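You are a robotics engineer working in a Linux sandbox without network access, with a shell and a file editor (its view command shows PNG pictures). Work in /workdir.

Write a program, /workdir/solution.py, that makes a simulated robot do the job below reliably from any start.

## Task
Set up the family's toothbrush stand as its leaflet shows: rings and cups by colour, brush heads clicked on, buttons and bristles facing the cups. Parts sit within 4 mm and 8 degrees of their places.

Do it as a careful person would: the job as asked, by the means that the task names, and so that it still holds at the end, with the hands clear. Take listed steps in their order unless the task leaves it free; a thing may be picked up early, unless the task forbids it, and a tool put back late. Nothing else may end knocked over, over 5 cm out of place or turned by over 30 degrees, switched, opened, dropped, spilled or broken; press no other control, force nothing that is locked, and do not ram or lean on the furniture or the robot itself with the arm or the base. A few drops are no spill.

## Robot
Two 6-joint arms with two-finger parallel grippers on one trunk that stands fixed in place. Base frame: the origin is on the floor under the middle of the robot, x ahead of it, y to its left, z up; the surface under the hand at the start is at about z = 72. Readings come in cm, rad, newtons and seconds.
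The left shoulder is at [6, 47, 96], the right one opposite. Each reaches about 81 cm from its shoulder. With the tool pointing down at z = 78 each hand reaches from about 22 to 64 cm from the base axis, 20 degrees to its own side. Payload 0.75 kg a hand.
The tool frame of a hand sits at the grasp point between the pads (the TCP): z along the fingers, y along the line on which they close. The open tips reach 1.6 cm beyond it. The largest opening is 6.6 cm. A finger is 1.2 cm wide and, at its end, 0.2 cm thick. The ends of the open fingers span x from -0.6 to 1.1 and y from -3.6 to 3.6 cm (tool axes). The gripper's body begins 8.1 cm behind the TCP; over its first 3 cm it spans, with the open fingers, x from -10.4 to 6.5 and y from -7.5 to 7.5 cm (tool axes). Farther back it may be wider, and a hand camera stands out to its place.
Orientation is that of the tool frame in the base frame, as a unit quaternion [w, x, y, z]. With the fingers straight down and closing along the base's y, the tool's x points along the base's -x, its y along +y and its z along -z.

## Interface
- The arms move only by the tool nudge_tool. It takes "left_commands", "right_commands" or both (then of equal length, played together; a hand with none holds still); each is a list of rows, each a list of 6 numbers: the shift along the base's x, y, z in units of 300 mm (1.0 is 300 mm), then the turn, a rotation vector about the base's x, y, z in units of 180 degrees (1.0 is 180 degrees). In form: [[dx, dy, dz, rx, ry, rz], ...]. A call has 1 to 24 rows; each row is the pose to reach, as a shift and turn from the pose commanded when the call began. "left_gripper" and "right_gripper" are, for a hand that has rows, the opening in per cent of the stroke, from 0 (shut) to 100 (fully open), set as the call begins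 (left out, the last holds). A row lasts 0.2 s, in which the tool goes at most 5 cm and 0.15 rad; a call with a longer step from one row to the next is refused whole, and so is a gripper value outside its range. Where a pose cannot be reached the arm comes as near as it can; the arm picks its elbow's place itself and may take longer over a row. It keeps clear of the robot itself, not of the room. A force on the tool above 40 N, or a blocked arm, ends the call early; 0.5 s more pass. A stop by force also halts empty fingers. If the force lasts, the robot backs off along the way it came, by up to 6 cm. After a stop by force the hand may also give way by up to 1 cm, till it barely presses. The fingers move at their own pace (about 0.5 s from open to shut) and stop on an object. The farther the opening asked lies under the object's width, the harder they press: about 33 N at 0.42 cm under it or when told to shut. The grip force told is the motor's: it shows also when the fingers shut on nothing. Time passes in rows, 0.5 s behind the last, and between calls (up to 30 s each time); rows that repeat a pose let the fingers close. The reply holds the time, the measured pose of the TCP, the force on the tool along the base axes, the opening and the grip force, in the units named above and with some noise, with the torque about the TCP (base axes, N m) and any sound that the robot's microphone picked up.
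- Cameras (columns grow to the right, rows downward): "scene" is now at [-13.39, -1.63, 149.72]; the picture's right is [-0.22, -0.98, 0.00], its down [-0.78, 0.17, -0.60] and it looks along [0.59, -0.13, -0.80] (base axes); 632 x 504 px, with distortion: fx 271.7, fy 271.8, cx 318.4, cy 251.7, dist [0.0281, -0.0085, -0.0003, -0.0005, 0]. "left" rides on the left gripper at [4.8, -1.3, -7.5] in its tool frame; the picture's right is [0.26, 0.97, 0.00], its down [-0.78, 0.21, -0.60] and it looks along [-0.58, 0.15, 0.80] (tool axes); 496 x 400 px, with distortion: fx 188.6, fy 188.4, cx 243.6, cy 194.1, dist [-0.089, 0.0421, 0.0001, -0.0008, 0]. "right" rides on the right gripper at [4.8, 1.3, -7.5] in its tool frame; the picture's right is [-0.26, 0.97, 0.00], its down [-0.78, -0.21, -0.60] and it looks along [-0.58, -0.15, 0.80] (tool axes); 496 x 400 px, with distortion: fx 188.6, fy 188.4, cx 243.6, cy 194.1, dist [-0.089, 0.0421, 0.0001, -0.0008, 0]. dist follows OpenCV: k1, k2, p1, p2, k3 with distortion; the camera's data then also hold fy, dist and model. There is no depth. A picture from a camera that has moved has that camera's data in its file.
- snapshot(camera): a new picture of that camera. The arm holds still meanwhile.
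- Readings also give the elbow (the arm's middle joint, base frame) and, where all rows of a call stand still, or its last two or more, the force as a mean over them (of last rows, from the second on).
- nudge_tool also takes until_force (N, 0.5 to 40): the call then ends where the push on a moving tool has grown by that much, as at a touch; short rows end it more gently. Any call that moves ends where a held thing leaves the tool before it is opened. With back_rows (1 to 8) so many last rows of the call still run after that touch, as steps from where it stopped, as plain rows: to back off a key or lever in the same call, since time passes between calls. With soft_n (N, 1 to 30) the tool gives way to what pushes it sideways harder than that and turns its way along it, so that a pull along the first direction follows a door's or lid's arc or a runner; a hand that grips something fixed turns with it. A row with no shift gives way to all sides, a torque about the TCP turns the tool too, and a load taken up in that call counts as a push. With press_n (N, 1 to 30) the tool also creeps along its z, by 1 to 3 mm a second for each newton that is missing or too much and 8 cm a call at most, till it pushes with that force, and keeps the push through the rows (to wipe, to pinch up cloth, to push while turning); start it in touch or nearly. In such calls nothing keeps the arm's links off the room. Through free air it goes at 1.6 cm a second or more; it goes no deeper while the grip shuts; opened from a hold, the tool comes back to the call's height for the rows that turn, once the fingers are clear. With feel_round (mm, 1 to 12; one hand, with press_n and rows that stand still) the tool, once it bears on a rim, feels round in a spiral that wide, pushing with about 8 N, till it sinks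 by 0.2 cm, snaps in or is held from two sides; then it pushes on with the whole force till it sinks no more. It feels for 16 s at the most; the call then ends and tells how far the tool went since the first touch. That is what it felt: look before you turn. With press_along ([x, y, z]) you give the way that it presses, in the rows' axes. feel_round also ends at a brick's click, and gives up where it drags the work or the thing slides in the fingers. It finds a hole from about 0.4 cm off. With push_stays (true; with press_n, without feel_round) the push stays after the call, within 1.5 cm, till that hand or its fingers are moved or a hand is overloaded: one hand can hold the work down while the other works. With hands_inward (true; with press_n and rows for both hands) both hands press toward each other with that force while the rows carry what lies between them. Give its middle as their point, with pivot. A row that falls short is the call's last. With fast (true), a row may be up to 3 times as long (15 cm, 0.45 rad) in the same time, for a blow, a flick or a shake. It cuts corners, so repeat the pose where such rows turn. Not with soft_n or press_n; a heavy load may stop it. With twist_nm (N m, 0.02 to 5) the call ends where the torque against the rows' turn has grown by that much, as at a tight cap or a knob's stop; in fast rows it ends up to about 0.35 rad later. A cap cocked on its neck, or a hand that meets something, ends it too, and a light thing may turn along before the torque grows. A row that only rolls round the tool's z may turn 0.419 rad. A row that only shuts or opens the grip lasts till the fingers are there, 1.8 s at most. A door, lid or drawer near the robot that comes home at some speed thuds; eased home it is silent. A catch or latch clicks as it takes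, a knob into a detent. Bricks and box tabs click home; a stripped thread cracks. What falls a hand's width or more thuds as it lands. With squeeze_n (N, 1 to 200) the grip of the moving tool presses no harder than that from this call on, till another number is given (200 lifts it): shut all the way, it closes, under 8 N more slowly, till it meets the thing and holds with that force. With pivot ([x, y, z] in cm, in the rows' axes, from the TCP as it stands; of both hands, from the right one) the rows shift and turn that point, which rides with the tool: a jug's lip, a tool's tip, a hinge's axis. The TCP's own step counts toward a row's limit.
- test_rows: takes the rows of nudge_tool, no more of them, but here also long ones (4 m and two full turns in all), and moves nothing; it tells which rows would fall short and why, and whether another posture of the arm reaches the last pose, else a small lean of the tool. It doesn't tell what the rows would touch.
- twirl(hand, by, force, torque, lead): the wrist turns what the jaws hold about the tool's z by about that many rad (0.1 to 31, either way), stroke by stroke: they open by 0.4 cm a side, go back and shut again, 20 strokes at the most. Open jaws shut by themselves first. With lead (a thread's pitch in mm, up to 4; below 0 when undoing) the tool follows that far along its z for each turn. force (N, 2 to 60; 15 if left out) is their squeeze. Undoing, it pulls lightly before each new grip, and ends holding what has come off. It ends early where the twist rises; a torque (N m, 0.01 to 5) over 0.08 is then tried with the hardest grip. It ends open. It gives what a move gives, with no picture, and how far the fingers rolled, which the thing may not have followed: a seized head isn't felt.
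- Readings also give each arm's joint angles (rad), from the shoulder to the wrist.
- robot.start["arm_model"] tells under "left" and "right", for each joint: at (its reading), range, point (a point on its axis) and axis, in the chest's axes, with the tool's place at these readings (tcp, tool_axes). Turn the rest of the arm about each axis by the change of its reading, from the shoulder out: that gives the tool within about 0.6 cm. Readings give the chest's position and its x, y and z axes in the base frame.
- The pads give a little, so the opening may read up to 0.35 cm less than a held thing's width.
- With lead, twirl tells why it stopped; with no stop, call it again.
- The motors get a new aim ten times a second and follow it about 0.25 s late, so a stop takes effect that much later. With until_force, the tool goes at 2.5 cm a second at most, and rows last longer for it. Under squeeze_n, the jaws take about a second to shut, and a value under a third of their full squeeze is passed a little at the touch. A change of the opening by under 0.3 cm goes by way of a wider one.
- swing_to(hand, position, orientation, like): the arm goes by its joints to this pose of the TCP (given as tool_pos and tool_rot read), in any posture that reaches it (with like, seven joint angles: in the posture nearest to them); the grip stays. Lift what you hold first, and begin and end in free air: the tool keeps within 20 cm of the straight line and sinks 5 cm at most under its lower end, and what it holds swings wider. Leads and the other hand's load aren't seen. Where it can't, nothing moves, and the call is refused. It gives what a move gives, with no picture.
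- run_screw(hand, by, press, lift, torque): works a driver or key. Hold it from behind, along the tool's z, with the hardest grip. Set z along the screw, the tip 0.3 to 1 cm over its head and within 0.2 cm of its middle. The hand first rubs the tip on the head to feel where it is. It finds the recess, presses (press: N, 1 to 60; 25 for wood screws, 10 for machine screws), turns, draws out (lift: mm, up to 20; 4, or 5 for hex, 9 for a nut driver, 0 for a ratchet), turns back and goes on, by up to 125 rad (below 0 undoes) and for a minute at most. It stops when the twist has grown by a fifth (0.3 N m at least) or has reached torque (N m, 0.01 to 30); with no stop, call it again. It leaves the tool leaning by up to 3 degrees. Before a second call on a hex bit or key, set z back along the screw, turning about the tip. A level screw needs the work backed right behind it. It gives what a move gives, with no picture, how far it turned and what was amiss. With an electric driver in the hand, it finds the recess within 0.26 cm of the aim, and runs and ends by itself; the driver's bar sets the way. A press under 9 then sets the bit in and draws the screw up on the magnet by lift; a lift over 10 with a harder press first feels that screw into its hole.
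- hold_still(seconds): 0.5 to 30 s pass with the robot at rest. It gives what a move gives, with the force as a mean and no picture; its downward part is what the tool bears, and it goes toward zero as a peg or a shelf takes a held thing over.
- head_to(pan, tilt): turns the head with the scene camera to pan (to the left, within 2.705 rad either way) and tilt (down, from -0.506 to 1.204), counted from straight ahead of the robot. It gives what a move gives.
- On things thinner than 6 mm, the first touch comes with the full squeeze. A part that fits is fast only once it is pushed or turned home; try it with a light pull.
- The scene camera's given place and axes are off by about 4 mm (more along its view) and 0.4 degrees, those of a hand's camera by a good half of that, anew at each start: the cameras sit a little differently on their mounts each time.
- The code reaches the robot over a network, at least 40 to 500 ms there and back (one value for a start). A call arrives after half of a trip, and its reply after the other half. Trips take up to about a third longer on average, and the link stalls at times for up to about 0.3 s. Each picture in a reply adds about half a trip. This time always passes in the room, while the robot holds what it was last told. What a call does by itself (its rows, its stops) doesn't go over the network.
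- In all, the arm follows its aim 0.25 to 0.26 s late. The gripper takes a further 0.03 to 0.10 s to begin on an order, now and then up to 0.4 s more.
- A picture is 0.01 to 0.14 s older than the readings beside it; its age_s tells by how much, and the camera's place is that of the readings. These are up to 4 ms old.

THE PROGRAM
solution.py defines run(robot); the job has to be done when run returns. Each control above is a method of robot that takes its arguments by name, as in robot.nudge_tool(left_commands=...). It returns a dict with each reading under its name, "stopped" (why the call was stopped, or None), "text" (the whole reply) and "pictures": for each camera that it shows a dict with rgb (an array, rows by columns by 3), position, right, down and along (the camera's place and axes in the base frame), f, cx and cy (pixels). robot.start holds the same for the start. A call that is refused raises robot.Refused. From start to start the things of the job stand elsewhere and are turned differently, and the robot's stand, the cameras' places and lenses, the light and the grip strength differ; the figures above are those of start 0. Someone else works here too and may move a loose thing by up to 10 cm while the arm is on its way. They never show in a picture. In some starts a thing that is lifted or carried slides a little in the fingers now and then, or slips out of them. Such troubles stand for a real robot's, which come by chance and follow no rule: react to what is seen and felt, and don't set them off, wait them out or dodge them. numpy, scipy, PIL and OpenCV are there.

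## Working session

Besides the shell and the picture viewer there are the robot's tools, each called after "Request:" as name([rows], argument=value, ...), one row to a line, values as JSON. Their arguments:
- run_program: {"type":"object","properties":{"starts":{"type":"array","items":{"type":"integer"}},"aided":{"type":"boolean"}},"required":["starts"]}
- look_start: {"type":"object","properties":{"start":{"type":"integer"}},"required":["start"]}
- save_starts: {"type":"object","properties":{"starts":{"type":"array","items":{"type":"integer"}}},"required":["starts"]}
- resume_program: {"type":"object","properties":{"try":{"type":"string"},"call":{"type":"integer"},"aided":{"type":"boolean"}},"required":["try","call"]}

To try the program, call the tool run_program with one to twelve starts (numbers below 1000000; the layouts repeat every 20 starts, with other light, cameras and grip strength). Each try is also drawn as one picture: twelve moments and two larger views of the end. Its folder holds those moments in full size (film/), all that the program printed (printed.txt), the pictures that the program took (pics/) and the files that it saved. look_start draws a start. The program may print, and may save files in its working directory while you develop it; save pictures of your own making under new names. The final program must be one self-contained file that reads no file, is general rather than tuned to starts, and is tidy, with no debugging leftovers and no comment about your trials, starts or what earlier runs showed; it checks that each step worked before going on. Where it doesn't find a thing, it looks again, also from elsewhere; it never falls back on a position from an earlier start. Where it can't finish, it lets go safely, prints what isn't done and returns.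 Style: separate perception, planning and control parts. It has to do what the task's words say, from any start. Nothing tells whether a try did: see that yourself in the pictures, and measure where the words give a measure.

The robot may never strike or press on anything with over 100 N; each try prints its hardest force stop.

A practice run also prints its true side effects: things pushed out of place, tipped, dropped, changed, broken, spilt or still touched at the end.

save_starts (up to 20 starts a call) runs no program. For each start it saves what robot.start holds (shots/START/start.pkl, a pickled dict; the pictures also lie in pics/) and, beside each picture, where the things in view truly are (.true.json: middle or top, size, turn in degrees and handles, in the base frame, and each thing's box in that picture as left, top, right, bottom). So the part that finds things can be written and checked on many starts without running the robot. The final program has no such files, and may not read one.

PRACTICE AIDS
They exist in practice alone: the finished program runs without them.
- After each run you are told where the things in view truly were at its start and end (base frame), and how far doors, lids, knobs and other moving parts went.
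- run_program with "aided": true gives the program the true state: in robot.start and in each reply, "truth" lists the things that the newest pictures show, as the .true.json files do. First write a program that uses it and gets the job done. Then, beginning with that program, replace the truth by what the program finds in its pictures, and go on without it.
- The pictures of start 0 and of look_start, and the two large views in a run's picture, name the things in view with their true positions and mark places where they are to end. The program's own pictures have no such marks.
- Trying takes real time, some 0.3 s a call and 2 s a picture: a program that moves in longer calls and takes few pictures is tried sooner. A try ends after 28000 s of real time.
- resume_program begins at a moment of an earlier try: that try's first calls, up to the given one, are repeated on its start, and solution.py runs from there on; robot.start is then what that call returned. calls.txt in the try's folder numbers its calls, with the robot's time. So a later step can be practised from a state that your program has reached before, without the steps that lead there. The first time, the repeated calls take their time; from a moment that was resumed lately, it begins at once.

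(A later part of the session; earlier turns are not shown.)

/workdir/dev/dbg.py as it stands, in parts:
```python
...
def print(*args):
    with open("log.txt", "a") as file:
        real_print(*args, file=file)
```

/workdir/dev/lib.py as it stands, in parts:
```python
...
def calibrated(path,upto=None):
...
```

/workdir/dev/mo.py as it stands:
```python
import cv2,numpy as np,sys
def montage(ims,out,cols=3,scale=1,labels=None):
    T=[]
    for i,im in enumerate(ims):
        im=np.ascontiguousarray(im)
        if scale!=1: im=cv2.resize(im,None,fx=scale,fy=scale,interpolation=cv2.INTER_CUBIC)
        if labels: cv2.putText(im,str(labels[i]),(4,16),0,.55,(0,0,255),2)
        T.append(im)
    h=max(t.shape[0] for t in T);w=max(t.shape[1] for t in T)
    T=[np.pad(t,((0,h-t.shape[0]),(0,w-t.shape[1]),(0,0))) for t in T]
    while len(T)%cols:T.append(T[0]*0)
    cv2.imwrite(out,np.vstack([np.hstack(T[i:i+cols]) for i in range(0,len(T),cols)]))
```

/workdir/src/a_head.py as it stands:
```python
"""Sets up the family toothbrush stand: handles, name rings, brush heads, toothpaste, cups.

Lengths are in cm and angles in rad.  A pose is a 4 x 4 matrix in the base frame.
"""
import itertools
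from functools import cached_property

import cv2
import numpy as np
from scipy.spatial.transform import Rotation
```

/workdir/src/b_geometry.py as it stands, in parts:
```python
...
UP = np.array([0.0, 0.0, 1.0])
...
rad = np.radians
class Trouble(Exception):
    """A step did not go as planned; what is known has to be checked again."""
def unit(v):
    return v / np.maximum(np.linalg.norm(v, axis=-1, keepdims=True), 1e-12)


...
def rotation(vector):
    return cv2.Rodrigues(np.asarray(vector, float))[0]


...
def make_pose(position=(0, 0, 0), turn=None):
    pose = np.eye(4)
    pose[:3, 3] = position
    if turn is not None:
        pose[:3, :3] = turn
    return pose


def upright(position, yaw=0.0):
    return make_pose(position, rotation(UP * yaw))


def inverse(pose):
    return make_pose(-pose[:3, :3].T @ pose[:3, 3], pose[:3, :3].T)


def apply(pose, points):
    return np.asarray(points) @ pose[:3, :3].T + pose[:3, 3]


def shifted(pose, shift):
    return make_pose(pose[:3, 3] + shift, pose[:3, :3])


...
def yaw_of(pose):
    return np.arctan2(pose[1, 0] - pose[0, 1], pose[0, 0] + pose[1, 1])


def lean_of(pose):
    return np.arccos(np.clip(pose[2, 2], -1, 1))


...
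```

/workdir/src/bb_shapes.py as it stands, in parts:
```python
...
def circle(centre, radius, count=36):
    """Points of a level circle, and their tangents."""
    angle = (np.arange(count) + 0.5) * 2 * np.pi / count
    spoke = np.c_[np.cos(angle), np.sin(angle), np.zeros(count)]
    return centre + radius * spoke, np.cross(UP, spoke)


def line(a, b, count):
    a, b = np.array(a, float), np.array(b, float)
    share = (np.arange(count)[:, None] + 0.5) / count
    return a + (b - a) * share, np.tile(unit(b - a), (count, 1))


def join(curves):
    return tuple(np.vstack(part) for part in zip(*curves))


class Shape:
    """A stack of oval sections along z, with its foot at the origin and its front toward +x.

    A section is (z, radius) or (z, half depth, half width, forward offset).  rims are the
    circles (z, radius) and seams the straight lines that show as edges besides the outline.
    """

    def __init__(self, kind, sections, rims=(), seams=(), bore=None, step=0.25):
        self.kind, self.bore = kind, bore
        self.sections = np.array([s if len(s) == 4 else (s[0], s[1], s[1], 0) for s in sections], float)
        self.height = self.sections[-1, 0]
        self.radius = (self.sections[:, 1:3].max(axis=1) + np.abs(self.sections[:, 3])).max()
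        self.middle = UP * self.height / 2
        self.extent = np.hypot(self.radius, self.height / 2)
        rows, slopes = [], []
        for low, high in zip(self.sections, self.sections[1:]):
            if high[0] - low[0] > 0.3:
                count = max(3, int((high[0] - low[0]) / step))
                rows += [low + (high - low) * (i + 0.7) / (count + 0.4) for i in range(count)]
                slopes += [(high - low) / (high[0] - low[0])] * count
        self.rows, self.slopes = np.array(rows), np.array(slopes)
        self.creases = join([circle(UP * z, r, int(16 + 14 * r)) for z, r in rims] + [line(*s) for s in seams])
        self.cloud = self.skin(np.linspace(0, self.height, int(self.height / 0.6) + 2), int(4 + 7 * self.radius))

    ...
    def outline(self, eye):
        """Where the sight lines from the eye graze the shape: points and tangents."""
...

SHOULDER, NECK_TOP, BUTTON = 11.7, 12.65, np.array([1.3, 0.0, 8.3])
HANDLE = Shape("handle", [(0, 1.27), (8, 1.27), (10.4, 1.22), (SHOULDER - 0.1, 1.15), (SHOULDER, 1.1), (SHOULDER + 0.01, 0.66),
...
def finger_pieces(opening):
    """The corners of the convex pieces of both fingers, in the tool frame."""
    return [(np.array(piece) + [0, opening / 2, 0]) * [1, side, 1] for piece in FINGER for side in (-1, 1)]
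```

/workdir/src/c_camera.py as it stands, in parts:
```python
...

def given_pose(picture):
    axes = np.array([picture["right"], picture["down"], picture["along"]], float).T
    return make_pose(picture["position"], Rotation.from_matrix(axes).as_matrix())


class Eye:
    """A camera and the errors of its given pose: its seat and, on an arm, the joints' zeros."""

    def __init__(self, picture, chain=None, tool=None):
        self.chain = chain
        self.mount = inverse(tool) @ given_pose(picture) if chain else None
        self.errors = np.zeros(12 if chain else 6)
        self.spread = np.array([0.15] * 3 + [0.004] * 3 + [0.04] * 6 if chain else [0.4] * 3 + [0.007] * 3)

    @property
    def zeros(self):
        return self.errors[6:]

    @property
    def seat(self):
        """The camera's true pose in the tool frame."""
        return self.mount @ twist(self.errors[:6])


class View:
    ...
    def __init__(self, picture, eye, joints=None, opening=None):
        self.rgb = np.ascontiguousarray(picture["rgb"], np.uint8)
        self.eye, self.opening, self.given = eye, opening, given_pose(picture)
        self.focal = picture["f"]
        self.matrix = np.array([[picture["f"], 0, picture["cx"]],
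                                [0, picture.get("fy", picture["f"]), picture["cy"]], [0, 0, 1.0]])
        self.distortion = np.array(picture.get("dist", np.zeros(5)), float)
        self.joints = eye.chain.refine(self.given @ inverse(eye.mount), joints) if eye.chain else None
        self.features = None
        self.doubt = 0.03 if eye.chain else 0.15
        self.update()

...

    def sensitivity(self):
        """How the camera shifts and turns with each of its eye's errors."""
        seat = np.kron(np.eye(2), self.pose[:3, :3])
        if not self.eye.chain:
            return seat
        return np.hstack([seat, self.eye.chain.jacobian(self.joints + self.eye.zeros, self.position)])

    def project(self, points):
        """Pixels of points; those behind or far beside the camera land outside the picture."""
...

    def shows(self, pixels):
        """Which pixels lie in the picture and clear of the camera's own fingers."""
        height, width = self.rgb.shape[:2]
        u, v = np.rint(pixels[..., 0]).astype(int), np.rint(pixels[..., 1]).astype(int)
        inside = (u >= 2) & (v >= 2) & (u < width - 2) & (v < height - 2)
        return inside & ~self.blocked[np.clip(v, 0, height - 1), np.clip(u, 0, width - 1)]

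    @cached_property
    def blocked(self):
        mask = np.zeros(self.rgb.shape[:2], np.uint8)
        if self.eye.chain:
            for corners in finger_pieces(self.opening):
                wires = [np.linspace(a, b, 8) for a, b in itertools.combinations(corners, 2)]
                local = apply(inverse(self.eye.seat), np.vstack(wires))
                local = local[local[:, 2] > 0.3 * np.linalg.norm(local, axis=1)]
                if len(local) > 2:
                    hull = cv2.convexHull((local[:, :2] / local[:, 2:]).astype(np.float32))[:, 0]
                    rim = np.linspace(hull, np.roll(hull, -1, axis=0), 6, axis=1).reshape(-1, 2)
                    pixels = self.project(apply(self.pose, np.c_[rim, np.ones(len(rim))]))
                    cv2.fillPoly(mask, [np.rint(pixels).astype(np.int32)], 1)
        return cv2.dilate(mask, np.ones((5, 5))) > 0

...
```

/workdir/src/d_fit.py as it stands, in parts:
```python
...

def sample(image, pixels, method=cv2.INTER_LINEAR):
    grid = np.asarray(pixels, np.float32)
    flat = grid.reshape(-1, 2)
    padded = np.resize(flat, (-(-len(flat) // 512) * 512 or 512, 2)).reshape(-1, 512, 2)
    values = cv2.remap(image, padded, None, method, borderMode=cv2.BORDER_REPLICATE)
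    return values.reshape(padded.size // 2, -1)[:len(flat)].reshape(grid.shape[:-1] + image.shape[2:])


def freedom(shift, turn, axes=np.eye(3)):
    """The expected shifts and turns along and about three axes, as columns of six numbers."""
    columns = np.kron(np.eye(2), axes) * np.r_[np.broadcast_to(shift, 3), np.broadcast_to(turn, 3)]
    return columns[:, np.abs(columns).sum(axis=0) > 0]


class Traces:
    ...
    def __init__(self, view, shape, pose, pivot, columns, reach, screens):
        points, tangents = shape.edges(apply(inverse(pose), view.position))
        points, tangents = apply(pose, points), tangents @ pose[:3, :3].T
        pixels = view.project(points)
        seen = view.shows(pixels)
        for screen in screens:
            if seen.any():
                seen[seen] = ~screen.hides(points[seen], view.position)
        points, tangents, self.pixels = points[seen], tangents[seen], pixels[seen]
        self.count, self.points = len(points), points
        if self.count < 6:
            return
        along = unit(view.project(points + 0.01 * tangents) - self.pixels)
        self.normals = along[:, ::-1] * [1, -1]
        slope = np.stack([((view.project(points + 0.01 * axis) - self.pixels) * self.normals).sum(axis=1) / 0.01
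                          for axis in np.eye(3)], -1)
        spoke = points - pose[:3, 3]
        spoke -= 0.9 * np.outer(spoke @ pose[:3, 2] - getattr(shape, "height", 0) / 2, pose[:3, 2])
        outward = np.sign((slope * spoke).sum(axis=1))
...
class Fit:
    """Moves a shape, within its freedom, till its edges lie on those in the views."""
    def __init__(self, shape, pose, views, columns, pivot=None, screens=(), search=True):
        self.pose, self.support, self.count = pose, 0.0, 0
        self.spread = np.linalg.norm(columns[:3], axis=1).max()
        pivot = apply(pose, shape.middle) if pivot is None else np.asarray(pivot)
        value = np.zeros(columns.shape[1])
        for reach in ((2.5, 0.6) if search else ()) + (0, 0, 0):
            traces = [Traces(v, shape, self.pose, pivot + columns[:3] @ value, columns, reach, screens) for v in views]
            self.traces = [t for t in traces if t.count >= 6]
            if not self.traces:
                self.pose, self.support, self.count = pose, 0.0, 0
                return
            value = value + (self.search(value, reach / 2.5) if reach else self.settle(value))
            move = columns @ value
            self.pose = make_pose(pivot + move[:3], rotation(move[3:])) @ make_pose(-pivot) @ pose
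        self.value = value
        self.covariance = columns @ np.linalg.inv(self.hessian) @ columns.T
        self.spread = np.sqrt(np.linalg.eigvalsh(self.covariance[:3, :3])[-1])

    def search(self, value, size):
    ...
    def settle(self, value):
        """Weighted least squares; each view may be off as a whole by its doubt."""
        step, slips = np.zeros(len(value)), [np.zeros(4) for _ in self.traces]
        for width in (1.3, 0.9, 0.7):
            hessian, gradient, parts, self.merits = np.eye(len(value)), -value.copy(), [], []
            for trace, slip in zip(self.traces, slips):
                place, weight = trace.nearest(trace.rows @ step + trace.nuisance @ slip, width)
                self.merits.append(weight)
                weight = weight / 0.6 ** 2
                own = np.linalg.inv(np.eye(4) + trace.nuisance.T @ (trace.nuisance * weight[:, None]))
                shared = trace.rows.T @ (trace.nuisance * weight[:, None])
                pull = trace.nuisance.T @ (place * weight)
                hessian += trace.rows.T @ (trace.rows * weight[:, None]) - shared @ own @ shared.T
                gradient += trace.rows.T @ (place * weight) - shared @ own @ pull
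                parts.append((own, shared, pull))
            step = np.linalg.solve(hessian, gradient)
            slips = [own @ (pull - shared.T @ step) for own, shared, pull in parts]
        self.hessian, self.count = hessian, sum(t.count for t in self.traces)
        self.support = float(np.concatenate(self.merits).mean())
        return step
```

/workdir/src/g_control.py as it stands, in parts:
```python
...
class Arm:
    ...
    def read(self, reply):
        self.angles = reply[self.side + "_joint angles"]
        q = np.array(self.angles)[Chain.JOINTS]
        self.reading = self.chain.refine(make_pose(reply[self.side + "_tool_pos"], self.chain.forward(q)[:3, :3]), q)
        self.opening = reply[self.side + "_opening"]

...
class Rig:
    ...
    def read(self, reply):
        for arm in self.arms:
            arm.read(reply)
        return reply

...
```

View /workdir/pics/a.png

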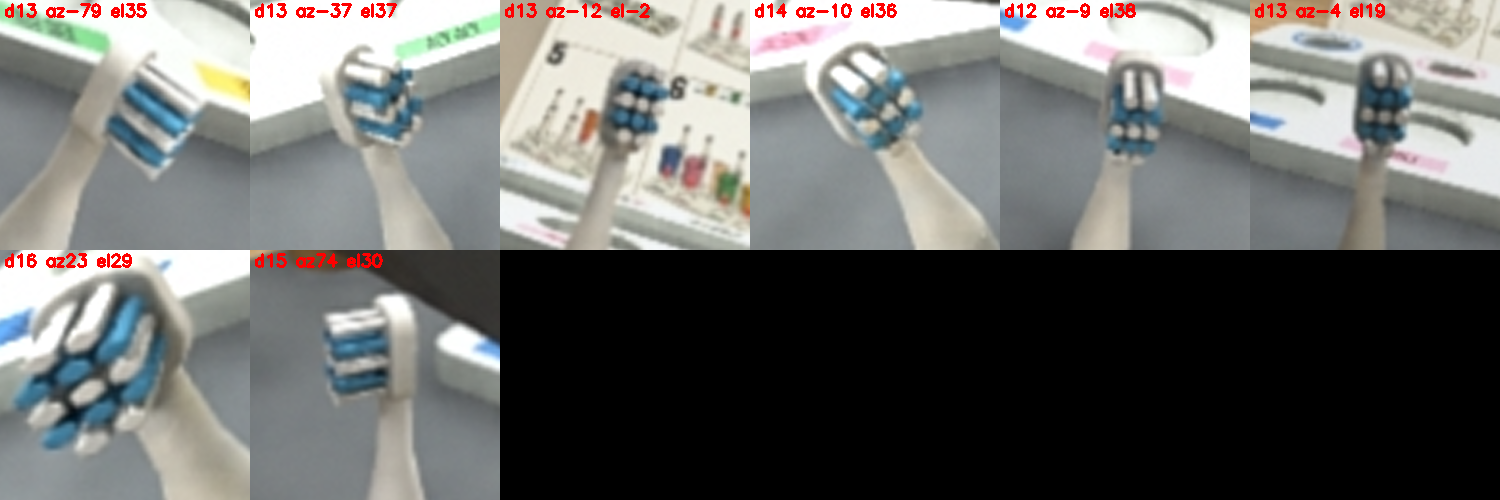

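```bash
cd /workdir && export OMP_NUM_THREADS=1 OPENBLAS_NUM_THREADS=1 && python3 - <<'E'
p='/workdir/src/bb_shapes.py';s=open(p).read()
i=s.index('SHOULDER, NECK_TOP')
s=s[:i]+'''class Mark:
    """A patch of other colour that tells a part's front, painted on a box that stands for the part there."""

    def __init__(self, low, high, window, paint, tone):
        self.low, self.high, self.window, self.paint, self.tone = np.array(low), np.array(high), window, paint, tone
        self.middle = UP * (low[2] + high[2]) / 2

    def seen(self, eye, points):
        """Whether the sight lines through the points meet the paint; all in the part's frame."""
        way = points - eye + 1e-9
        walls = np.stack([(self.low - eye) / way, (self.high - eye) / way])
        enter, leave = walls.min(axis=0).max(axis=-1), walls.max(axis=0).min(axis=-1)
        return (enter < leave) & self.paint(*np.moveaxis(eye + way * enter[..., None], -1, 0))


class Stand:
    """The stand, with its origin at the mouth of the middle socket and the cups' wells toward -x."""

    PLACES = (12.35, 5.15, -5.15, -12.35)
    SOCKET_FLOOR, DECK, WELL_FLOOR, TRAY, TABLE = -2.0, -1.0, -1.6, -2.3, -3.2
    FRONT, LABELS, WELLS, STEP, BACK, HALF_WIDTH = -11.3, -10.0, -6.4, -2.9, 2.8, 16.0
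    middle = np.array([-3.0, 0, 0])

    def __init__(self):
        curves = [circle((0, 0, 0), 1.77)]
        for y in self.PLACES:
            curves += [circle((0, y, 0), 1.57), circle((0, y, 0), 1.96), circle((self.WELLS, y, self.DECK), 2.5)]
            corners = [(self.LABELS + 0.6 * a, y + 2.2 * b, self.DECK) for a, b in ((1, 1), (1, -1), (-1, -1), (-1, 1))]
            curves += [line(a, b, 8) for a, b in zip(corners, corners[1:] + corners)]
        self.creases = join(curves)

    def top(self, points, margin=0.0):
        x, inside = points[..., 0], np.abs(points[..., 1]) < self.HALF_WIDTH + margin
        inside &= (x > self.FRONT - margin) & (x < self.BACK + margin)
        return np.where(inside, np.where(x > self.STEP - margin, 0, self.DECK), -np.inf)

    def edges(self, eye):
        return self.creases


COLOURS = ("blue", "pink", "green", "yellow")
STAND = Stand()
SHOULDER, NECK_TOP, CAP = 11.75, 12.65, 2.5
BUTTON = Mark((-1.0, -0.9, 7), (1.27, 0.9, 9.6), (1.0, 1.0), lambda x, y, z: (x > 1) & (np.hypot(y, z - 8.3) < 0.52),
              lambda rgb: 2.2 - 2.8 * rgb.sum(axis=-1) / np.percentile(rgb.sum(axis=-1) + 1, 75))
BRISTLES = Mark((-0.3, -0.48, 5.55), (1.3, 0.48, 7.25), (1.8, 1.6),
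                lambda x, y, z: (x > 0.25) & (np.abs(np.abs(z - 6.4) - 0.37) < 0.19),
                lambda rgb: 2.2 * np.log((rgb[..., 2] + 25) / (rgb[..., 0] + 25)) - 0.25)
HANDLE = Shape("handle", [(0, 1.27), (8, 1.27), (10.4, 1.22), (SHOULDER - 0.1, 1.15), (SHOULDER, 1.1), (SHOULDER + 0.01, 0.66),
                          (NECK_TOP - 0.12, 0.66), (NECK_TOP, 0.52), (NECK_TOP + 0.01, 0.18), (14.4, 0.18)],
               rims=[(0.03, 1.26), (SHOULDER - 0.05, 1.14), (SHOULDER + 0.02, 0.66), (NECK_TOP - 0.06, 0.6)], mark=BUTTON)
RING = Shape("ring", [(0, 1.16), (0.9, 1.16)], rims=[(0.02, 1.15), (0.88, 1.15), (0.8, 0.72)],
             bore=[(0, 0.72), (0.8, 0.72), (0.9, 0.82)], step=0.2)
HEAD = Shape("head", [(0, 0.69), (1.85, 0.69), (3, 0.54), (4.1, 0.33), (5.3, 0.29), (5.5, 0.8, 0.6, 0.5), (7.3, 0.8, 0.6, 0.5),
                      (7.6, 0.25)], rims=[(0.02, 0.68)], step=0.2, plain=(0, 5.3), mark=BRISTLES)
TUBE = Shape("tube", [(0, 1.5), (CAP, 1.5), (4, 1.42, 1.56, 0), (8, 0.92, 1.9, 0), (12.7, 0.1, 2.25, 0)],
             rims=[(0.02, 1.49), (CAP, 1.5)], seams=[((0, -2.1, 12.7), (0, 2.1, 12.7), 16)], step=0.35, plain=(CAP, 12.7))
CUP = Shape("cup", [(0, 2.25), (7.8, 2.9)], rims=[(0.02, 2.24), (7.77, 2.9), (7.8, 2.72)],
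            bore=[(0.3, -1), (0.31, 2.1), (7.8, 2.72)], step=0.3)


class Hand:
    """The gripper at a pose, as convex pieces."""

    FINGER = [[(x, y, 1.55) for x in (-0.12, 0.87) for y in (0, 0.15)]
              + [(1.45, 0, -1.2), (-0.65, 0, -1.2), (2.05, 0.35, -4.1), (1.95, 2.35, -3.9), (-1.6, 0.5, -6.1), (-1.6, 2.5, -6.1)],
              [(x, y, z) for x, z in ((2, -4), (2.5, -4.5), (2.7, -5.1), (2.5, -5.7), (2, -6.1), (-1, -6)) for y in (0.45, 2.5)],
              [(x, y, z) for x in (-1.5, 2) for y in (0.6, 2.65) for z in (-6, -8.5)]]
    PAD = [(x, y, z) for x in (-0.6, 0.9) for y in (0, 0.25) for z in (1.55, -1.2)]
    BODY = [((-3.2, 2.7), (-7.5, 7.5), (-8.1, -12)), ((-3.5, 3.5), (-4, 4), (-12, -16)),
            ((-12.4, -3), (-2.5, 2.5), (-9, -15)), ((2.7, 6.5), (-3, 3), (-7.3, -10.5))]

    def __init__(self, tool, opening):
        self.tool, self.back = tool, inverse(tool)
        self.planes, self.firsts, corners = self.pieces(round(opening, 1))
        self.corners = apply(tool, corners)

    @classmethod
    def fingers(cls, opening, more=()):
        return [(np.array(piece) + [0, opening / 2, 0]) * [1, side, 1] for piece in cls.FINGER + list(more) for side in (-1, 1)]

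    @classmethod
    @cache
    def pieces(cls, opening):
        pieces = cls.fingers(opening, [cls.PAD]) + [np.array(list(itertools.product(*box))) for box in cls.BODY]
        planes = [np.unique(ConvexHull(piece).equations.round(4), axis=0) for piece in pieces]
        return np.vstack(planes), np.cumsum([0] + [len(p) for p in planes[:-1]]), np.vstack(pieces)

    def heights(self, points):
        return apply(self.back, points) @ self.planes[:, :3].T + self.planes[:, 3]

    def distance(self, points):
        return np.maximum.reduceat(self.heights(points), self.firsts, axis=1).min(axis=1)

    def hides(self, points, eye):
        a, b = self.heights(points) - 0.08, self.heights(eye[None]) - 0.08
        cut = a / (a - b + 1e-9)
        enter = np.maximum.reduceat(np.where(a > 0, np.where(b > 0, 2, cut), 0), self.firsts, axis=1)
        leave = np.minimum.reduceat(np.where((b > 0) & (a <= 0), cut, 1), self.firsts, axis=1)
        return (enter < leave).any(axis=1)


# ======================================================================================
# What is known of the table
# ======================================================================================

class Part:
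    """A thing of the job.  Its pose is None while it isn't found; place is its index on the stand."""

    def __init__(self, shape, colour, pose=None, place=None):
        self.shape, self.colour, self.pose, self.place = shape, colour, pose, place
        self.seated = False

    def __str__(self):
        return self.shape.kind if self.colour == "pale" else f"{self.colour} {self.shape.kind}"

    @property
    def middle(self):
        return apply(self.pose, self.shape.middle)

    @property
    def cloud(self):
        return apply(self.pose, self.shape.cloud)

    def distance(self, points):
        return self.shape.distance(apply(inverse(self.pose), points))

    def hides(self, points, eye):
        back = inverse(self.pose)
        return self.shape.hides(apply(back, points), apply(back, eye))


class World:
    """The stand, the tray, the parts, and points on everything else that stands about."""

    def __init__(self):
        self.stand = self.tray = self.tray_size = None
        self.clutter = np.zeros((0, 3))
        self.parts = ([Part(HANDLE, "pale") for _ in COLOURS] + [Part(RING, c, place=i) for i, c in enumerate(COLOURS)]
                      + [Part(HEAD, "pale") for _ in COLOURS] + [Part(TUBE, "orange", place=0)]
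                      + [Part(CUP, c, place=i) for i, c in enumerate(COLOURS)])

    def known(self, *but):
        return [part for part in self.parts if part.pose is not None and part not in but]

    def seated(self, shape, place):
        return next((p for p in self.parts if p.shape is shape and p.seated and p.place == place), None)

    def inside_tray(self, points):
        """How far within the tray's edge the points lie."""
        return (self.tray_size - np.abs(apply(inverse(self.tray), points)[..., :2])).min(axis=-1)

    def ground(self, points, margin=0.0):
        """The height of the table, the tray or the stand under the points."""
        below = np.where(self.inside_tray(points) > -margin, STAND.TRAY, STAND.TABLE)
        return self.stand[2, 3] + np.maximum(below, STAND.top(apply(inverse(self.stand), points), margin))

    def hides(self, points, eye):
        """Points in a socket or a well are out of sight."""
        return points[:, 2] < self.stand[2, 3] + STAND.top(apply(inverse(self.stand), points)) - 0.25

    def goal(self, shape, place):
        """Where a part belongs; rings and heads go by their handle as it stands."""
        y = STAND.PLACES[place]
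        if shape in (RING, HEAD):
            handle = self.seated(HANDLE, place).pose
            foot = apply(handle, UP * (SHOULDER if shape is RING else NECK_TOP))
            return upright(foot, yaw_of(self.stand) + np.pi)
        foot = {HANDLE: (0, y, STAND.SOCKET_FLOOR), TUBE: (0, 0, STAND.SOCKET_FLOOR), CUP: (STAND.WELLS, y, STAND.WELL_FLOOR)}
        return self.stand @ upright(foot[shape], np.pi)
'''
s=s.replace('''    circles (z, radius) and seams the straight lines that show as edges besides the outline.
    """

    def __init__(self, kind, sections, rims=(), seams=(), bore=None, step=0.25):
        self.kind, self.bore = kind, bore
''','''    circles (z, radius) and seams the straight lines that show as edges besides the outline.
    plain is the range of z in which the shape is smooth and of one colour.
    """

    def __init__(self, kind, sections, rims=(), seams=(), bore=None, step=0.25, plain=(0, 99), mark=None):
        self.kind, self.bore, self.plain, self.mark = kind, bore, plain, mark
''').replace("if high[0] - low[0] > 0.3:","if high[0] - low[0] > 0.3 and low[0] < plain[1]:")
open(p,'w').write(s)
p='/workdir/src/a_head.py';s=open(p).read()
s=s.replace('import itertools\nfrom functools import cached_property','import copy\nimport itertools\nfrom functools import cache, cached_property').replace('from scipy.spatial.transform','from scipy.spatial import ConvexHull\nfrom scipy.spatial.transform')
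open(p,'w').write(s)
p='/workdir/src/c_camera.py';s=open(p).read()
s=s.replace('finger_pieces(self.opening)','Hand.fingers(self.opening)')
s=s.replace('''        self.errors = np.zeros(12 if chain else 6)
''','''        self.errors, self.gain = np.zeros(12 if chain else 6), np.ones(3)
''')
s=s.replace('''        self.features = None
''','''        self.features, self.screens = None, []
''')
s=s.replace('''    def sensitivity(self):''','''    def moved(self, shift, doubt):
        view = copy.copy(self)
        view.pose, view.position, view.doubt = shifted(self.pose, shift), self.position + shift, doubt
        return view

    def sensitivity(self):''')
s=s.replace('''    @cached_property
    def blocked(self):''','''    def sees(self, points, screens=()):
        seen = self.shows(self.project(points))
        for screen in self.screens + list(screens):
            if seen.any():
                seen[seen] = ~screen.hides(points[seen], self.position)
        return seen

    @cached_property
    def balanced(self):
        return self.rgb * self.eye.gain.astype(np.float32)

    @cached_property
    def tints(self):
        """For each pixel, its index in TINTS."""
        smooth = cv2.GaussianBlur(self.balanced, (0, 0), 0.6)
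        hue, saturation, value = cv2.split(cv2.cvtColor(smooth / 255, cv2.COLOR_RGB2HSV))
        warm = smooth[..., 0] > 0.95 * smooth[..., 2]
        rules = {"unseen": self.blocked | (value < 0.13),
                 "blue": (hue > 195) & (hue < 240) & (saturation > 0.26),
                 "pink": ((hue > 305) | (hue < 10)) & (saturation > 0.2),
                 "green": (hue > 90) & (hue < 170) & (saturation > 0.22),
                 "yellow": (hue < 68) & ((hue > 39) & (saturation > 0.4) | (hue > 34) & (saturation > 0.72)),
                 "orange": (hue < 32) & (saturation > 0.62),
                 "wood": (hue > 18) & (hue < 40) & (saturation > 0.27),
                 "pale": (saturation < 0.27) & (value > 0.36) & (warm | (value > 0.66)),
                 "mat": (saturation < 0.18) & (value > 0.28) & ~warm,
                 "other": np.ones_like(warm)}
        tints = np.select([rules[name] for name in TINTS], range(len(TINTS))).astype(np.uint8)
        tints[[0, -1]] = tints[:, [0, -1]] = 0
        return tints

    def tints_at(self, points):
        return sample(self.tints, self.project(points), cv2.INTER_NEAREST)

    @cached_property
    def blocked(self):''')
s=s.replace('''def given_pose(picture):''','''TINTS = ("unseen",) + COLOURS + ("orange", "wood", "pale", "mat", "other")


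def sample(image, pixels, method=cv2.INTER_LINEAR):
    grid = np.asarray(pixels, np.float32)
    flat = grid.reshape(-1, 2)
    padded = np.zeros((len(flat) // 512 + 1, 512, 2), np.float32)
    padded.reshape(-1, 2)[:len(flat)] = flat
    values = cv2.remap(image, padded, None, method, borderMode=cv2.BORDER_REPLICATE)
    return values.reshape(padded.size // 2, -1)[:len(flat)].reshape(grid.shape[:-1] + image.shape[2:])


def given_pose(picture):''')
open(p,'w').write(s)
p='/workdir/src/d_fit.py';s=open(p).read()
s=s[:s.index('def sample(')]+s[s.index('def freedom('):]
s=s.replace('''        pixels = view.project(points)
        seen = view.shows(pixels)
        for screen in screens:
            if seen.any():
                seen[seen] = ~screen.hides(points[seen], view.position)
        points, tangents, self.pixels = points[seen], tangents[seen], pixels[seen]
        self.count, self.points = len(points), points
''','''        seen = view.sees(points, screens)
        points, tangents = points[seen], tangents[seen]
        self.view, self.count, self.pixels = view, len(points), view.project(points)
''')
s=s.replace('''        self.pose, self.support, self.count = pose, 0.0, 0
        self.spread = np.linalg.norm(columns[:3], axis=1).max()
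''','''        self.pose, self.support, self.count, self.slips = pose, 0.0, 0, {}
        self.covariance = columns @ columns.T
''').replace('''                self.pose, self.support, self.count = pose, 0.0, 0
                return''','''                self.pose, self.support, self.count, self.slips = pose, 0.0, 0, {}
                return''').replace('''        self.value = value
''','').replace('''        self.spread = np.sqrt(np.linalg.eigvalsh(self.covariance[:3, :3])[-1])
''','''
    @property
    def spread(self):
        return np.sqrt(np.linalg.eigvalsh(self.covariance[:3, :3])[-1])

    def aligned(self, view):
        """The view, shifted so that the shape lies just where the view shows it."""
        return view.moved(-self.slips[view], 0.02) if view in self.slips else view
''').replace('''        self.support = float(np.concatenate(self.merits).mean())
        return step
''','''        self.support = float(np.concatenate(self.merits).mean())
        self.slips = {t.view: slip[:3] * t.view.doubt for t, slip in zip(self.traces, slips)}
        return step


def turn_to_mark(shape, pose, views, screens=(), reach=np.pi):
    """Turns a pose about its axis till the shape's mark lies as in the views; also gives how well it does."""
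    mark, back, patches = shape.mark, inverse(pose), []
    across, upward = (np.arange(-half, half + 0.01, 0.08) for half in mark.window)
    for view in views:
        eye = apply(back, view.position)
        side = unit(np.cross(UP, eye - mark.middle))
        rise = np.cross(unit(eye - mark.middle), side)
        points = mark.middle + across[:, None] * side + upward[:, None, None] * rise
        if shape is HANDLE:
            points = points + unit(np.cross(side, UP)) * 0.8
        seen = view.sees(apply(pose, points).reshape(-1, 3), screens).reshape(points.shape[:2])
        if seen.mean() > 0.5:
            pixel = np.linalg.norm(eye - mark.middle) / view.focal
            tone = np.clip(mark.tone(sample(view.balanced, view.project(apply(pose, points)))), 0, 1)
            patches.append((eye, points, tone, seen / (pixel + 0.05) ** 2, 0.7 * pixel / 0.08))

    def merit(angle):
        turn, shared, own = rotation(UP * angle), 0.0, 1e-9
        for eye, points, tone, weight, blur in patches:
            paint = cv2.GaussianBlur(mark.seen(eye @ turn, points @ turn).astype(np.float32), (0, 0), blur)
            shared, own = shared + (2 * paint * tone * weight).sum(), own + ((paint ** 2 + tone ** 2) * weight).sum()
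        return shared / own

    coarse = max(np.arange(-reach, reach + 0.01, rad(10)), key=merit)
    angles = coarse + rad(np.arange(-12, 13, 2))
    merits = np.array([merit(angle) for angle in angles])
    weights = np.maximum(merits - merits.max() + 0.02, 0)
    return pose @ upright((0, 0, 0), angles @ weights / weights.sum()), merits.max()
''')
open(p,'w').write(s)
E
cat > src/e_find.py <<'E'


# ======================================================================================
# Perception: finding the stand and the parts
# ======================================================================================

def balance_colours(views):
    """Sets each eye's gain so that the tray's grey mat looks the same to all."""
    middle = np.array([(x, y, 72.5) for x in range(32, 52) for y in range(-18, 19)], float)
    for eye in {view.eye for view in views}:
        rgb = np.vstack([sample(v.rgb, v.project(middle[v.sees(middle)])) for v in views if v.eye is eye]).astype(float)
        grey = rgb[(rgb[:, 0] < 1.08 * rgb[:, 2]) & (np.ptp(rgb, axis=1) < 0.25 * rgb[:, 1]) & (rgb[:, 1] > 55)]
        if len(grey) > 50:
            darker = grey[grey[:, 1] < 1.25 * np.percentile(grey[:, 1], 35)]
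            eye.gain = np.array([108, 113, 118]) / darker[:, 1].mean() / np.median(darker / darker[:, 1:2], axis=0)


def resting(shape, turn):
    """The pose in which a shape, turned about so, rests on the level z = 0 with its middle over the origin."""
    across = np.cross(UP, turn[:, 2])
    turns = [rotation(across * pitch) @ turn for pitch in rad(np.arange(-8, 9))]
    turn = min(turns, key=lambda t: t[2] @ shape.middle - (shape.cloud @ t[2]).min())
    return make_pose(np.r_[-turn[:2] @ shape.middle, -(shape.cloud @ turn[2]).min()], turn)


class Votes:
    """For each cell of a grid over the table, the share of the views that see each tint there."""

    CELL = 0.45

    def __init__(self, views, floor, layers):
        """floor gives the height of the lowest layer at the grid's points."""
        x, y = np.meshgrid(np.arange(18, 82, self.CELL), np.arange(-58, 54, self.CELL), indexing="ij")
        self.base = np.stack([x, y, 0 * x], -1)
        self.base[..., 2] = floor(self.base)
        self.cells = self.base + UP * self.CELL * np.arange(layers)[:, None, None, None]
        counts = np.zeros((len(TINTS),) + self.cells.shape[:3], np.uint8)
        for view in views:
            tints = np.array([view.tints_at(layer) for layer in self.cells])
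            for index, count in enumerate(counts):
                count += tints == index
        self.seen = len(views) - counts[0]
        self.shares = {name: count / (self.seen + np.float32(0.7)) for name, count in zip(TINTS, counts)}

    def match(self, tint, kernel):
        return sum(cv2.filter2D(layer, -1, weights, borderType=cv2.BORDER_CONSTANT)
                   for layer, weights in zip(self.shares[tint], kernel) if weights.any())

    def offsets(self, reach, layers):
        steps = np.arange(-int(reach / self.CELL), int(reach / self.CELL) + 1) * self.CELL
        z, x, y = np.meshgrid(np.arange(layers) * self.CELL, steps, steps, indexing="ij")
        return np.stack([x, y, z], -1)

    def candidates(self, shape, tint, poses, count):
        """The best places for a shape that is of the tint within and of other tints round about."""
        scores = []
        for pose in poses:
            local = apply(inverse(pose), self.offsets(shape.extent + 1.5, len(self.cells)) + UP * self.CELL)
            distance = shape.distance(local)
            within = (distance < 0.02) & (local[..., 2] > shape.plain[0]) & (local[..., 2] < shape.plain[1])
            round_about = (distance > 0.45) & (distance < 1.2)
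            if shape is RING and pose[2, 2] > 0.9:
                within &= distance > -0.6
                round_about[2:] = False
            scores.append(self.match(tint, within / within.sum() - round_about / round_about.sum()))
        best, which = np.max(scores, axis=0), np.argmax(scores, axis=0)
        peaks = np.argwhere(best >= cv2.dilate(best, np.ones((7, 7))))
        peaks = sorted(map(tuple, peaks), key=lambda cell: -best[cell])[:count]
        return [(best[cell], shifted(poses[which[cell]], self.base[cell] - UP * self.CELL)) for cell in peaks]

    def forget(self, part):
        near = np.linalg.norm(self.base[..., :2] - part.middle[:2], axis=-1) < part.shape.extent + 1
        cells = np.zeros(self.seen.shape, bool)
        cells[:, near] = part.distance(self.cells[:, near]) < 0.6
        self.shares[part.colour][cells] = 0


def find_stand(world, views):
    """Finds the stand by its row of coloured labels and socket rims, and then the tray's outline."""
    votes = Votes(views, lambda points: 71.0, 15)
    best = (0, None)
    for yaw in rad(np.arange(-30, 31, 3)):
        local = apply(upright((0, 0, 0), -yaw), votes.offsets(19, 1)[0])
        x, marks = local[..., 0], []
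        for colour, y in zip(COLOURS, STAND.PLACES):
            gap = np.maximum(np.abs(x - STAND.LABELS) - 0.6, np.abs(local[..., 1] - y) - 2.2)
            rim = np.abs(np.hypot(x, local[..., 1] - y) - 1.77) - 0.2
            for edge, lift in ((gap, 0), (rim, 2)):
                within, round_about = edge < 0, (edge > 0.4) & (edge < 1)
                kernel = within / within.sum() - round_about / round_about.sum()
                marks.append([cv2.filter2D(layer, -1, kernel) for layer in votes.shares[colour][lift:lift + 13]])
        score = np.sqrt(np.maximum(marks, 0)).mean(axis=0)
        cell = np.unravel_index(score.argmax(), score.shape)
        best = max(best, (score[cell], upright(votes.cells[cell] - UP * STAND.DECK, yaw)), key=lambda pair: pair[0])
    fit = Fit(STAND, best[1], views, freedom(0.3, (0, 0, 0.025))) if best[0] > 0.2 else None
    print("stand", best[0], fit and fit.support)  #DBG
    if not fit or fit.support < 0.3:
        raise Trouble("the stand wasn't found")
    world.stand = fit.pose
    votes = Votes(views, lambda points: world.stand[2, 3] + STAND.TRAY, 1)
    mat = (votes.shares["mat"][0] > 0.3) | np.isfinite(STAND.top(apply(inverse(world.stand), votes.base)))
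    mat = cv2.morphologyEx(mat.astype(np.uint8), cv2.MORPH_OPEN, np.ones((5, 5)))
    _, regions, sizes, _ = cv2.connectedComponentsWithStats(mat)
    local = apply(inverse(world.stand), votes.base[regions == 1 + sizes[1:, cv2.CC_STAT_AREA].argmax()])
    low, high = np.percentile(local, [0.3, 99.7], axis=0)
    world.tray, world.tray_size = world.stand @ make_pose((low + high) / 2), (high - low)[:2] / 2 + 0.9


def best_views(views, pose, shape, screens, count=7):
    points = apply(pose, shape.cloud[::max(1, len(shape.cloud) // 20)])
    worth = [v.sees(points, screens).mean() * v.focal / np.linalg.norm(v.position - points.mean(axis=0)) for v in views]
    return [views[i] for i in np.argsort(worth)[::-1][:count] if worth[i] > 0]


def screens_near(world, pose, *but):
    return [world] + [p for p in world.known(*but) if np.linalg.norm((p.middle - pose[:3, 3])[:2]) < 16]


def locate(world, part, pose, views, doubt=0.3):
    """Fits a part that rests about at pose.  The fit's mark tells how well its front was seen."""
    shape, screens = part.shape, screens_near(world, pose, part)
    views = best_views(views, pose, shape, screens)
    if shape is RING:
        flat = lean_of(pose) < 0.06 and abs(world.inside_tray(pose[:3, 3])) > 1.5
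        columns = freedom((doubt, doubt, 0.06 if flat else doubt), np.array([1, 1, 0]) * (0.01 if flat else 0.6 * doubt), pose[:3, :3])
    elif lean_of(pose) < 0.06:
        columns = freedom((doubt, doubt, 0.06), (0.008, 0.008, 0.8 * doubt * (shape is TUBE)))
    else:
        columns = freedom(doubt, 0.3 * doubt * np.array([1, 1, 2 * (shape is TUBE)]), pose[:3, :3])
    fit = Fit(shape, pose, views, columns, screens=screens)
    fit.mark = 0
    if shape.mark and fit.count:
        turned, fit.mark = turn_to_mark(shape, fit.pose, [fit.aligned(view) for view in views], screens)
        if fit.mark > 0.3:
            fit.pose = turned
    return fit


def find_parts(world, views):
    """Looks for every part whose pose isn't known, standing or else lying."""
    votes = Votes(views, lambda points: world.ground(points) + Votes.CELL, 46)
    for part in world.known():
        votes.forget(part)
    for shape in (CUP, TUBE, HANDLE, HEAD, RING):
        standing = [upright((0, 0, 0), rad(yaw)) for yaw in (range(0, 180, 20) if shape is TUBE else [0])]
        lying = [resting(shape, rotation(UP * rad(yaw)) @ rotation([0, np.pi / 2, 0])) for yaw in range(0, 360, 15)]
        for part in world.parts:
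            if part.shape is shape and part.pose is None:
                found = votes.candidates(shape, part.colour, standing, 3)
                if 1:
                    found += votes.candidates(shape, part.colour, lying, 3)
                out = []
                for score, pose in sorted(found, key=lambda pair: -pair[0])[:3]:
                    fit = locate(world, part, pose, views)
                    out.append((score, fit))
                print(part, " | ".join("%.2f %s sup %.2f mark %.2f %s" % (s, "up" if lean_of(f.pose) < .8 else "ly", f.support, f.mark, f.pose[:2, 3].round()) for s, f in out))
                part.pose = out[0][1].pose
                votes.forget(part)
    return votes
E
cat > dev/t25.py <<'E'
exec(open('/workdir/dev/lib.py').read())
for n in map(int,sys.argv[1:]):
    st,arms,V=calibrated(f'runs/011_start{n}');t=time.time()
    balance_colours(V);w=World();find_stand(w,V);print(n,time.time()-t,w.stand[:3,3],np.degrees(yaw_of(w.stand)),w.tray[:3,3]-w.stand[:3,3],w.tray_size)
    find_parts(w,V);print(time.time()-t)
    pal=np.array([[0,0,0],[255,0,0],[200,100,255],[0,200,0],[0,255,255],[0,120,255],[90,140,170],[255,255,255],[110,110,110],[255,0,255]],np.uint8)
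    montage([x for i in (6,8,9,11) for x in (V[i].rgb[::-1,::-1,::-1],pal[V[i].tints][::-1,::-1])],'pics/a.png',4,.8)
E
python3 dev/t25.py 13
```

```text
stand 0.47848988 0.46794106308379524
13 11.69458293914795 [57.382 10.71  75.32 ] -0.07026786488107631 [-12.83    0.131  -2.3  ] [16.216 28.344]
blue cup 0.54 ly sup 0.64 mark 0.00 [ 44. -21.] | 0.36 up sup 0.17 mark 0.00 [ 44. -24.] | 0.36 up sup 0.15 mark 0.00 [ 44. -27.]
pink cup 0.52 up sup 0.63 mark 0.00 [31. 29.] | 0.38 ly sup 0.14 mark 0.00 [31. 25.] | 0.10 ly sup 0.23 mark 0.00 [75. 26.]
green cup 0.48 up sup 0.62 mark 0.00 [44. 38.] | 0.38 ly sup 0.13 mark 0.00 [42. 35.] | 0.30 ly sup 0.14 mark 0.00 [ 69. -41.]
yellow cup 0.44 up sup 0.63 mark 0.00 [33. -7.] | 0.34 ly sup 0.22 mark 0.00 [68. 46.] | 0.33 ly sup 0.17 mark 0.00 [33. -2.]
orange tube 0.48 up sup 0.60 mark 0.00 [ 36. -15.] | 0.17 ly sup 0.14 mark 0.00 [ 33. -14.] | 0.10 ly sup 0.12 mark 0.00 [ 35. -55.]
handle 0.45 up sup 0.55 mark 0.82 [52. 37.] | 0.39 ly sup 0.27 mark 0.64 [59. 14.] | 0.38 ly sup 0.35 mark 0.00 [59.  9.]
handle 0.39 ly sup 0.27 mark 0.64 [59. 14.] | 0.38 ly sup 0.35 mark 0.00 [59.  9.] | 0.38 ly sup 0.28 mark 0.52 [61.  7.]
handle 0.39 ly sup 0.19 mark 0.43 [62.  1.] | 0.38 ly sup 0.28 mark 0.52 [61.  7.] | 0.38 up sup 0.53 mark 0.75 [ 52. -16.]
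handle 0.38 up sup 0.53 mark 0.75 [ 52. -16.] | 0.34 up sup 0.09 mark 0.15 [ 81. -57.] | 0.34 ly sup 0.13 mark 0.08 [81. 32.]
head 0.62 up sup 0.65 mark 0.59 [39.  7.] | 0.59 up sup 0.68 mark 0.50 [39. 21.] | 0.58 up sup 0.61 mark 0.47 [39.  0.]
head 0.59 up sup 0.68 mark 0.50 [39. 21.] | 0.58 up sup 0.61 mark 0.47 [39.  0.] | 0.53 up sup 0.68 mark 0.42 [39. 14.]
head 0.58 up sup 0.61 mark 0.47 [39.  0.] | 0.53 up sup 0.68 mark 0.42 [39. 14.] | 0.49 ly sup 0.30 mark 0.00 [60. -4.]
head 0.53 up sup 0.68 mark 0.42 [39. 14.] | 0.49 ly sup 0.30 mark 0.00 [60. -4.] | 0.49 ly sup 0.38 mark 0.00 [60.  1.]
blue ring 0.80 up sup 0.78 mark 0.00 [32.  2.] | 0.53 ly sup 0.38 mark 0.00 [33.  3.] | 0.45 ly sup 0.23 mark 0.00 [ 80. -33.]
pink ring 0.44 up sup 0.74 mark 0.00 [29. 20.] | 0.39 ly sup 0.35 mark 0.00 [28. 19.] | 0.27 ly sup 0.14 mark 0.00 [34. 31.]
green ring 0.58 up sup 0.67 mark 0.00 [27. -2.] | 0.39 ly sup 0.29 mark 0.00 [26. -3.] | 0.35 up sup 0.27 mark 0.00 [ 55. -25.]
yellow ring 0.50 up sup 0.81 mark 0.00 [32. 14.] | 0.41 ly sup 0.41 mark 0.00 [31. 14.] | 0.39 ly sup 0.23 mark 0.00 [72. 54.]
51.149659156799316
```

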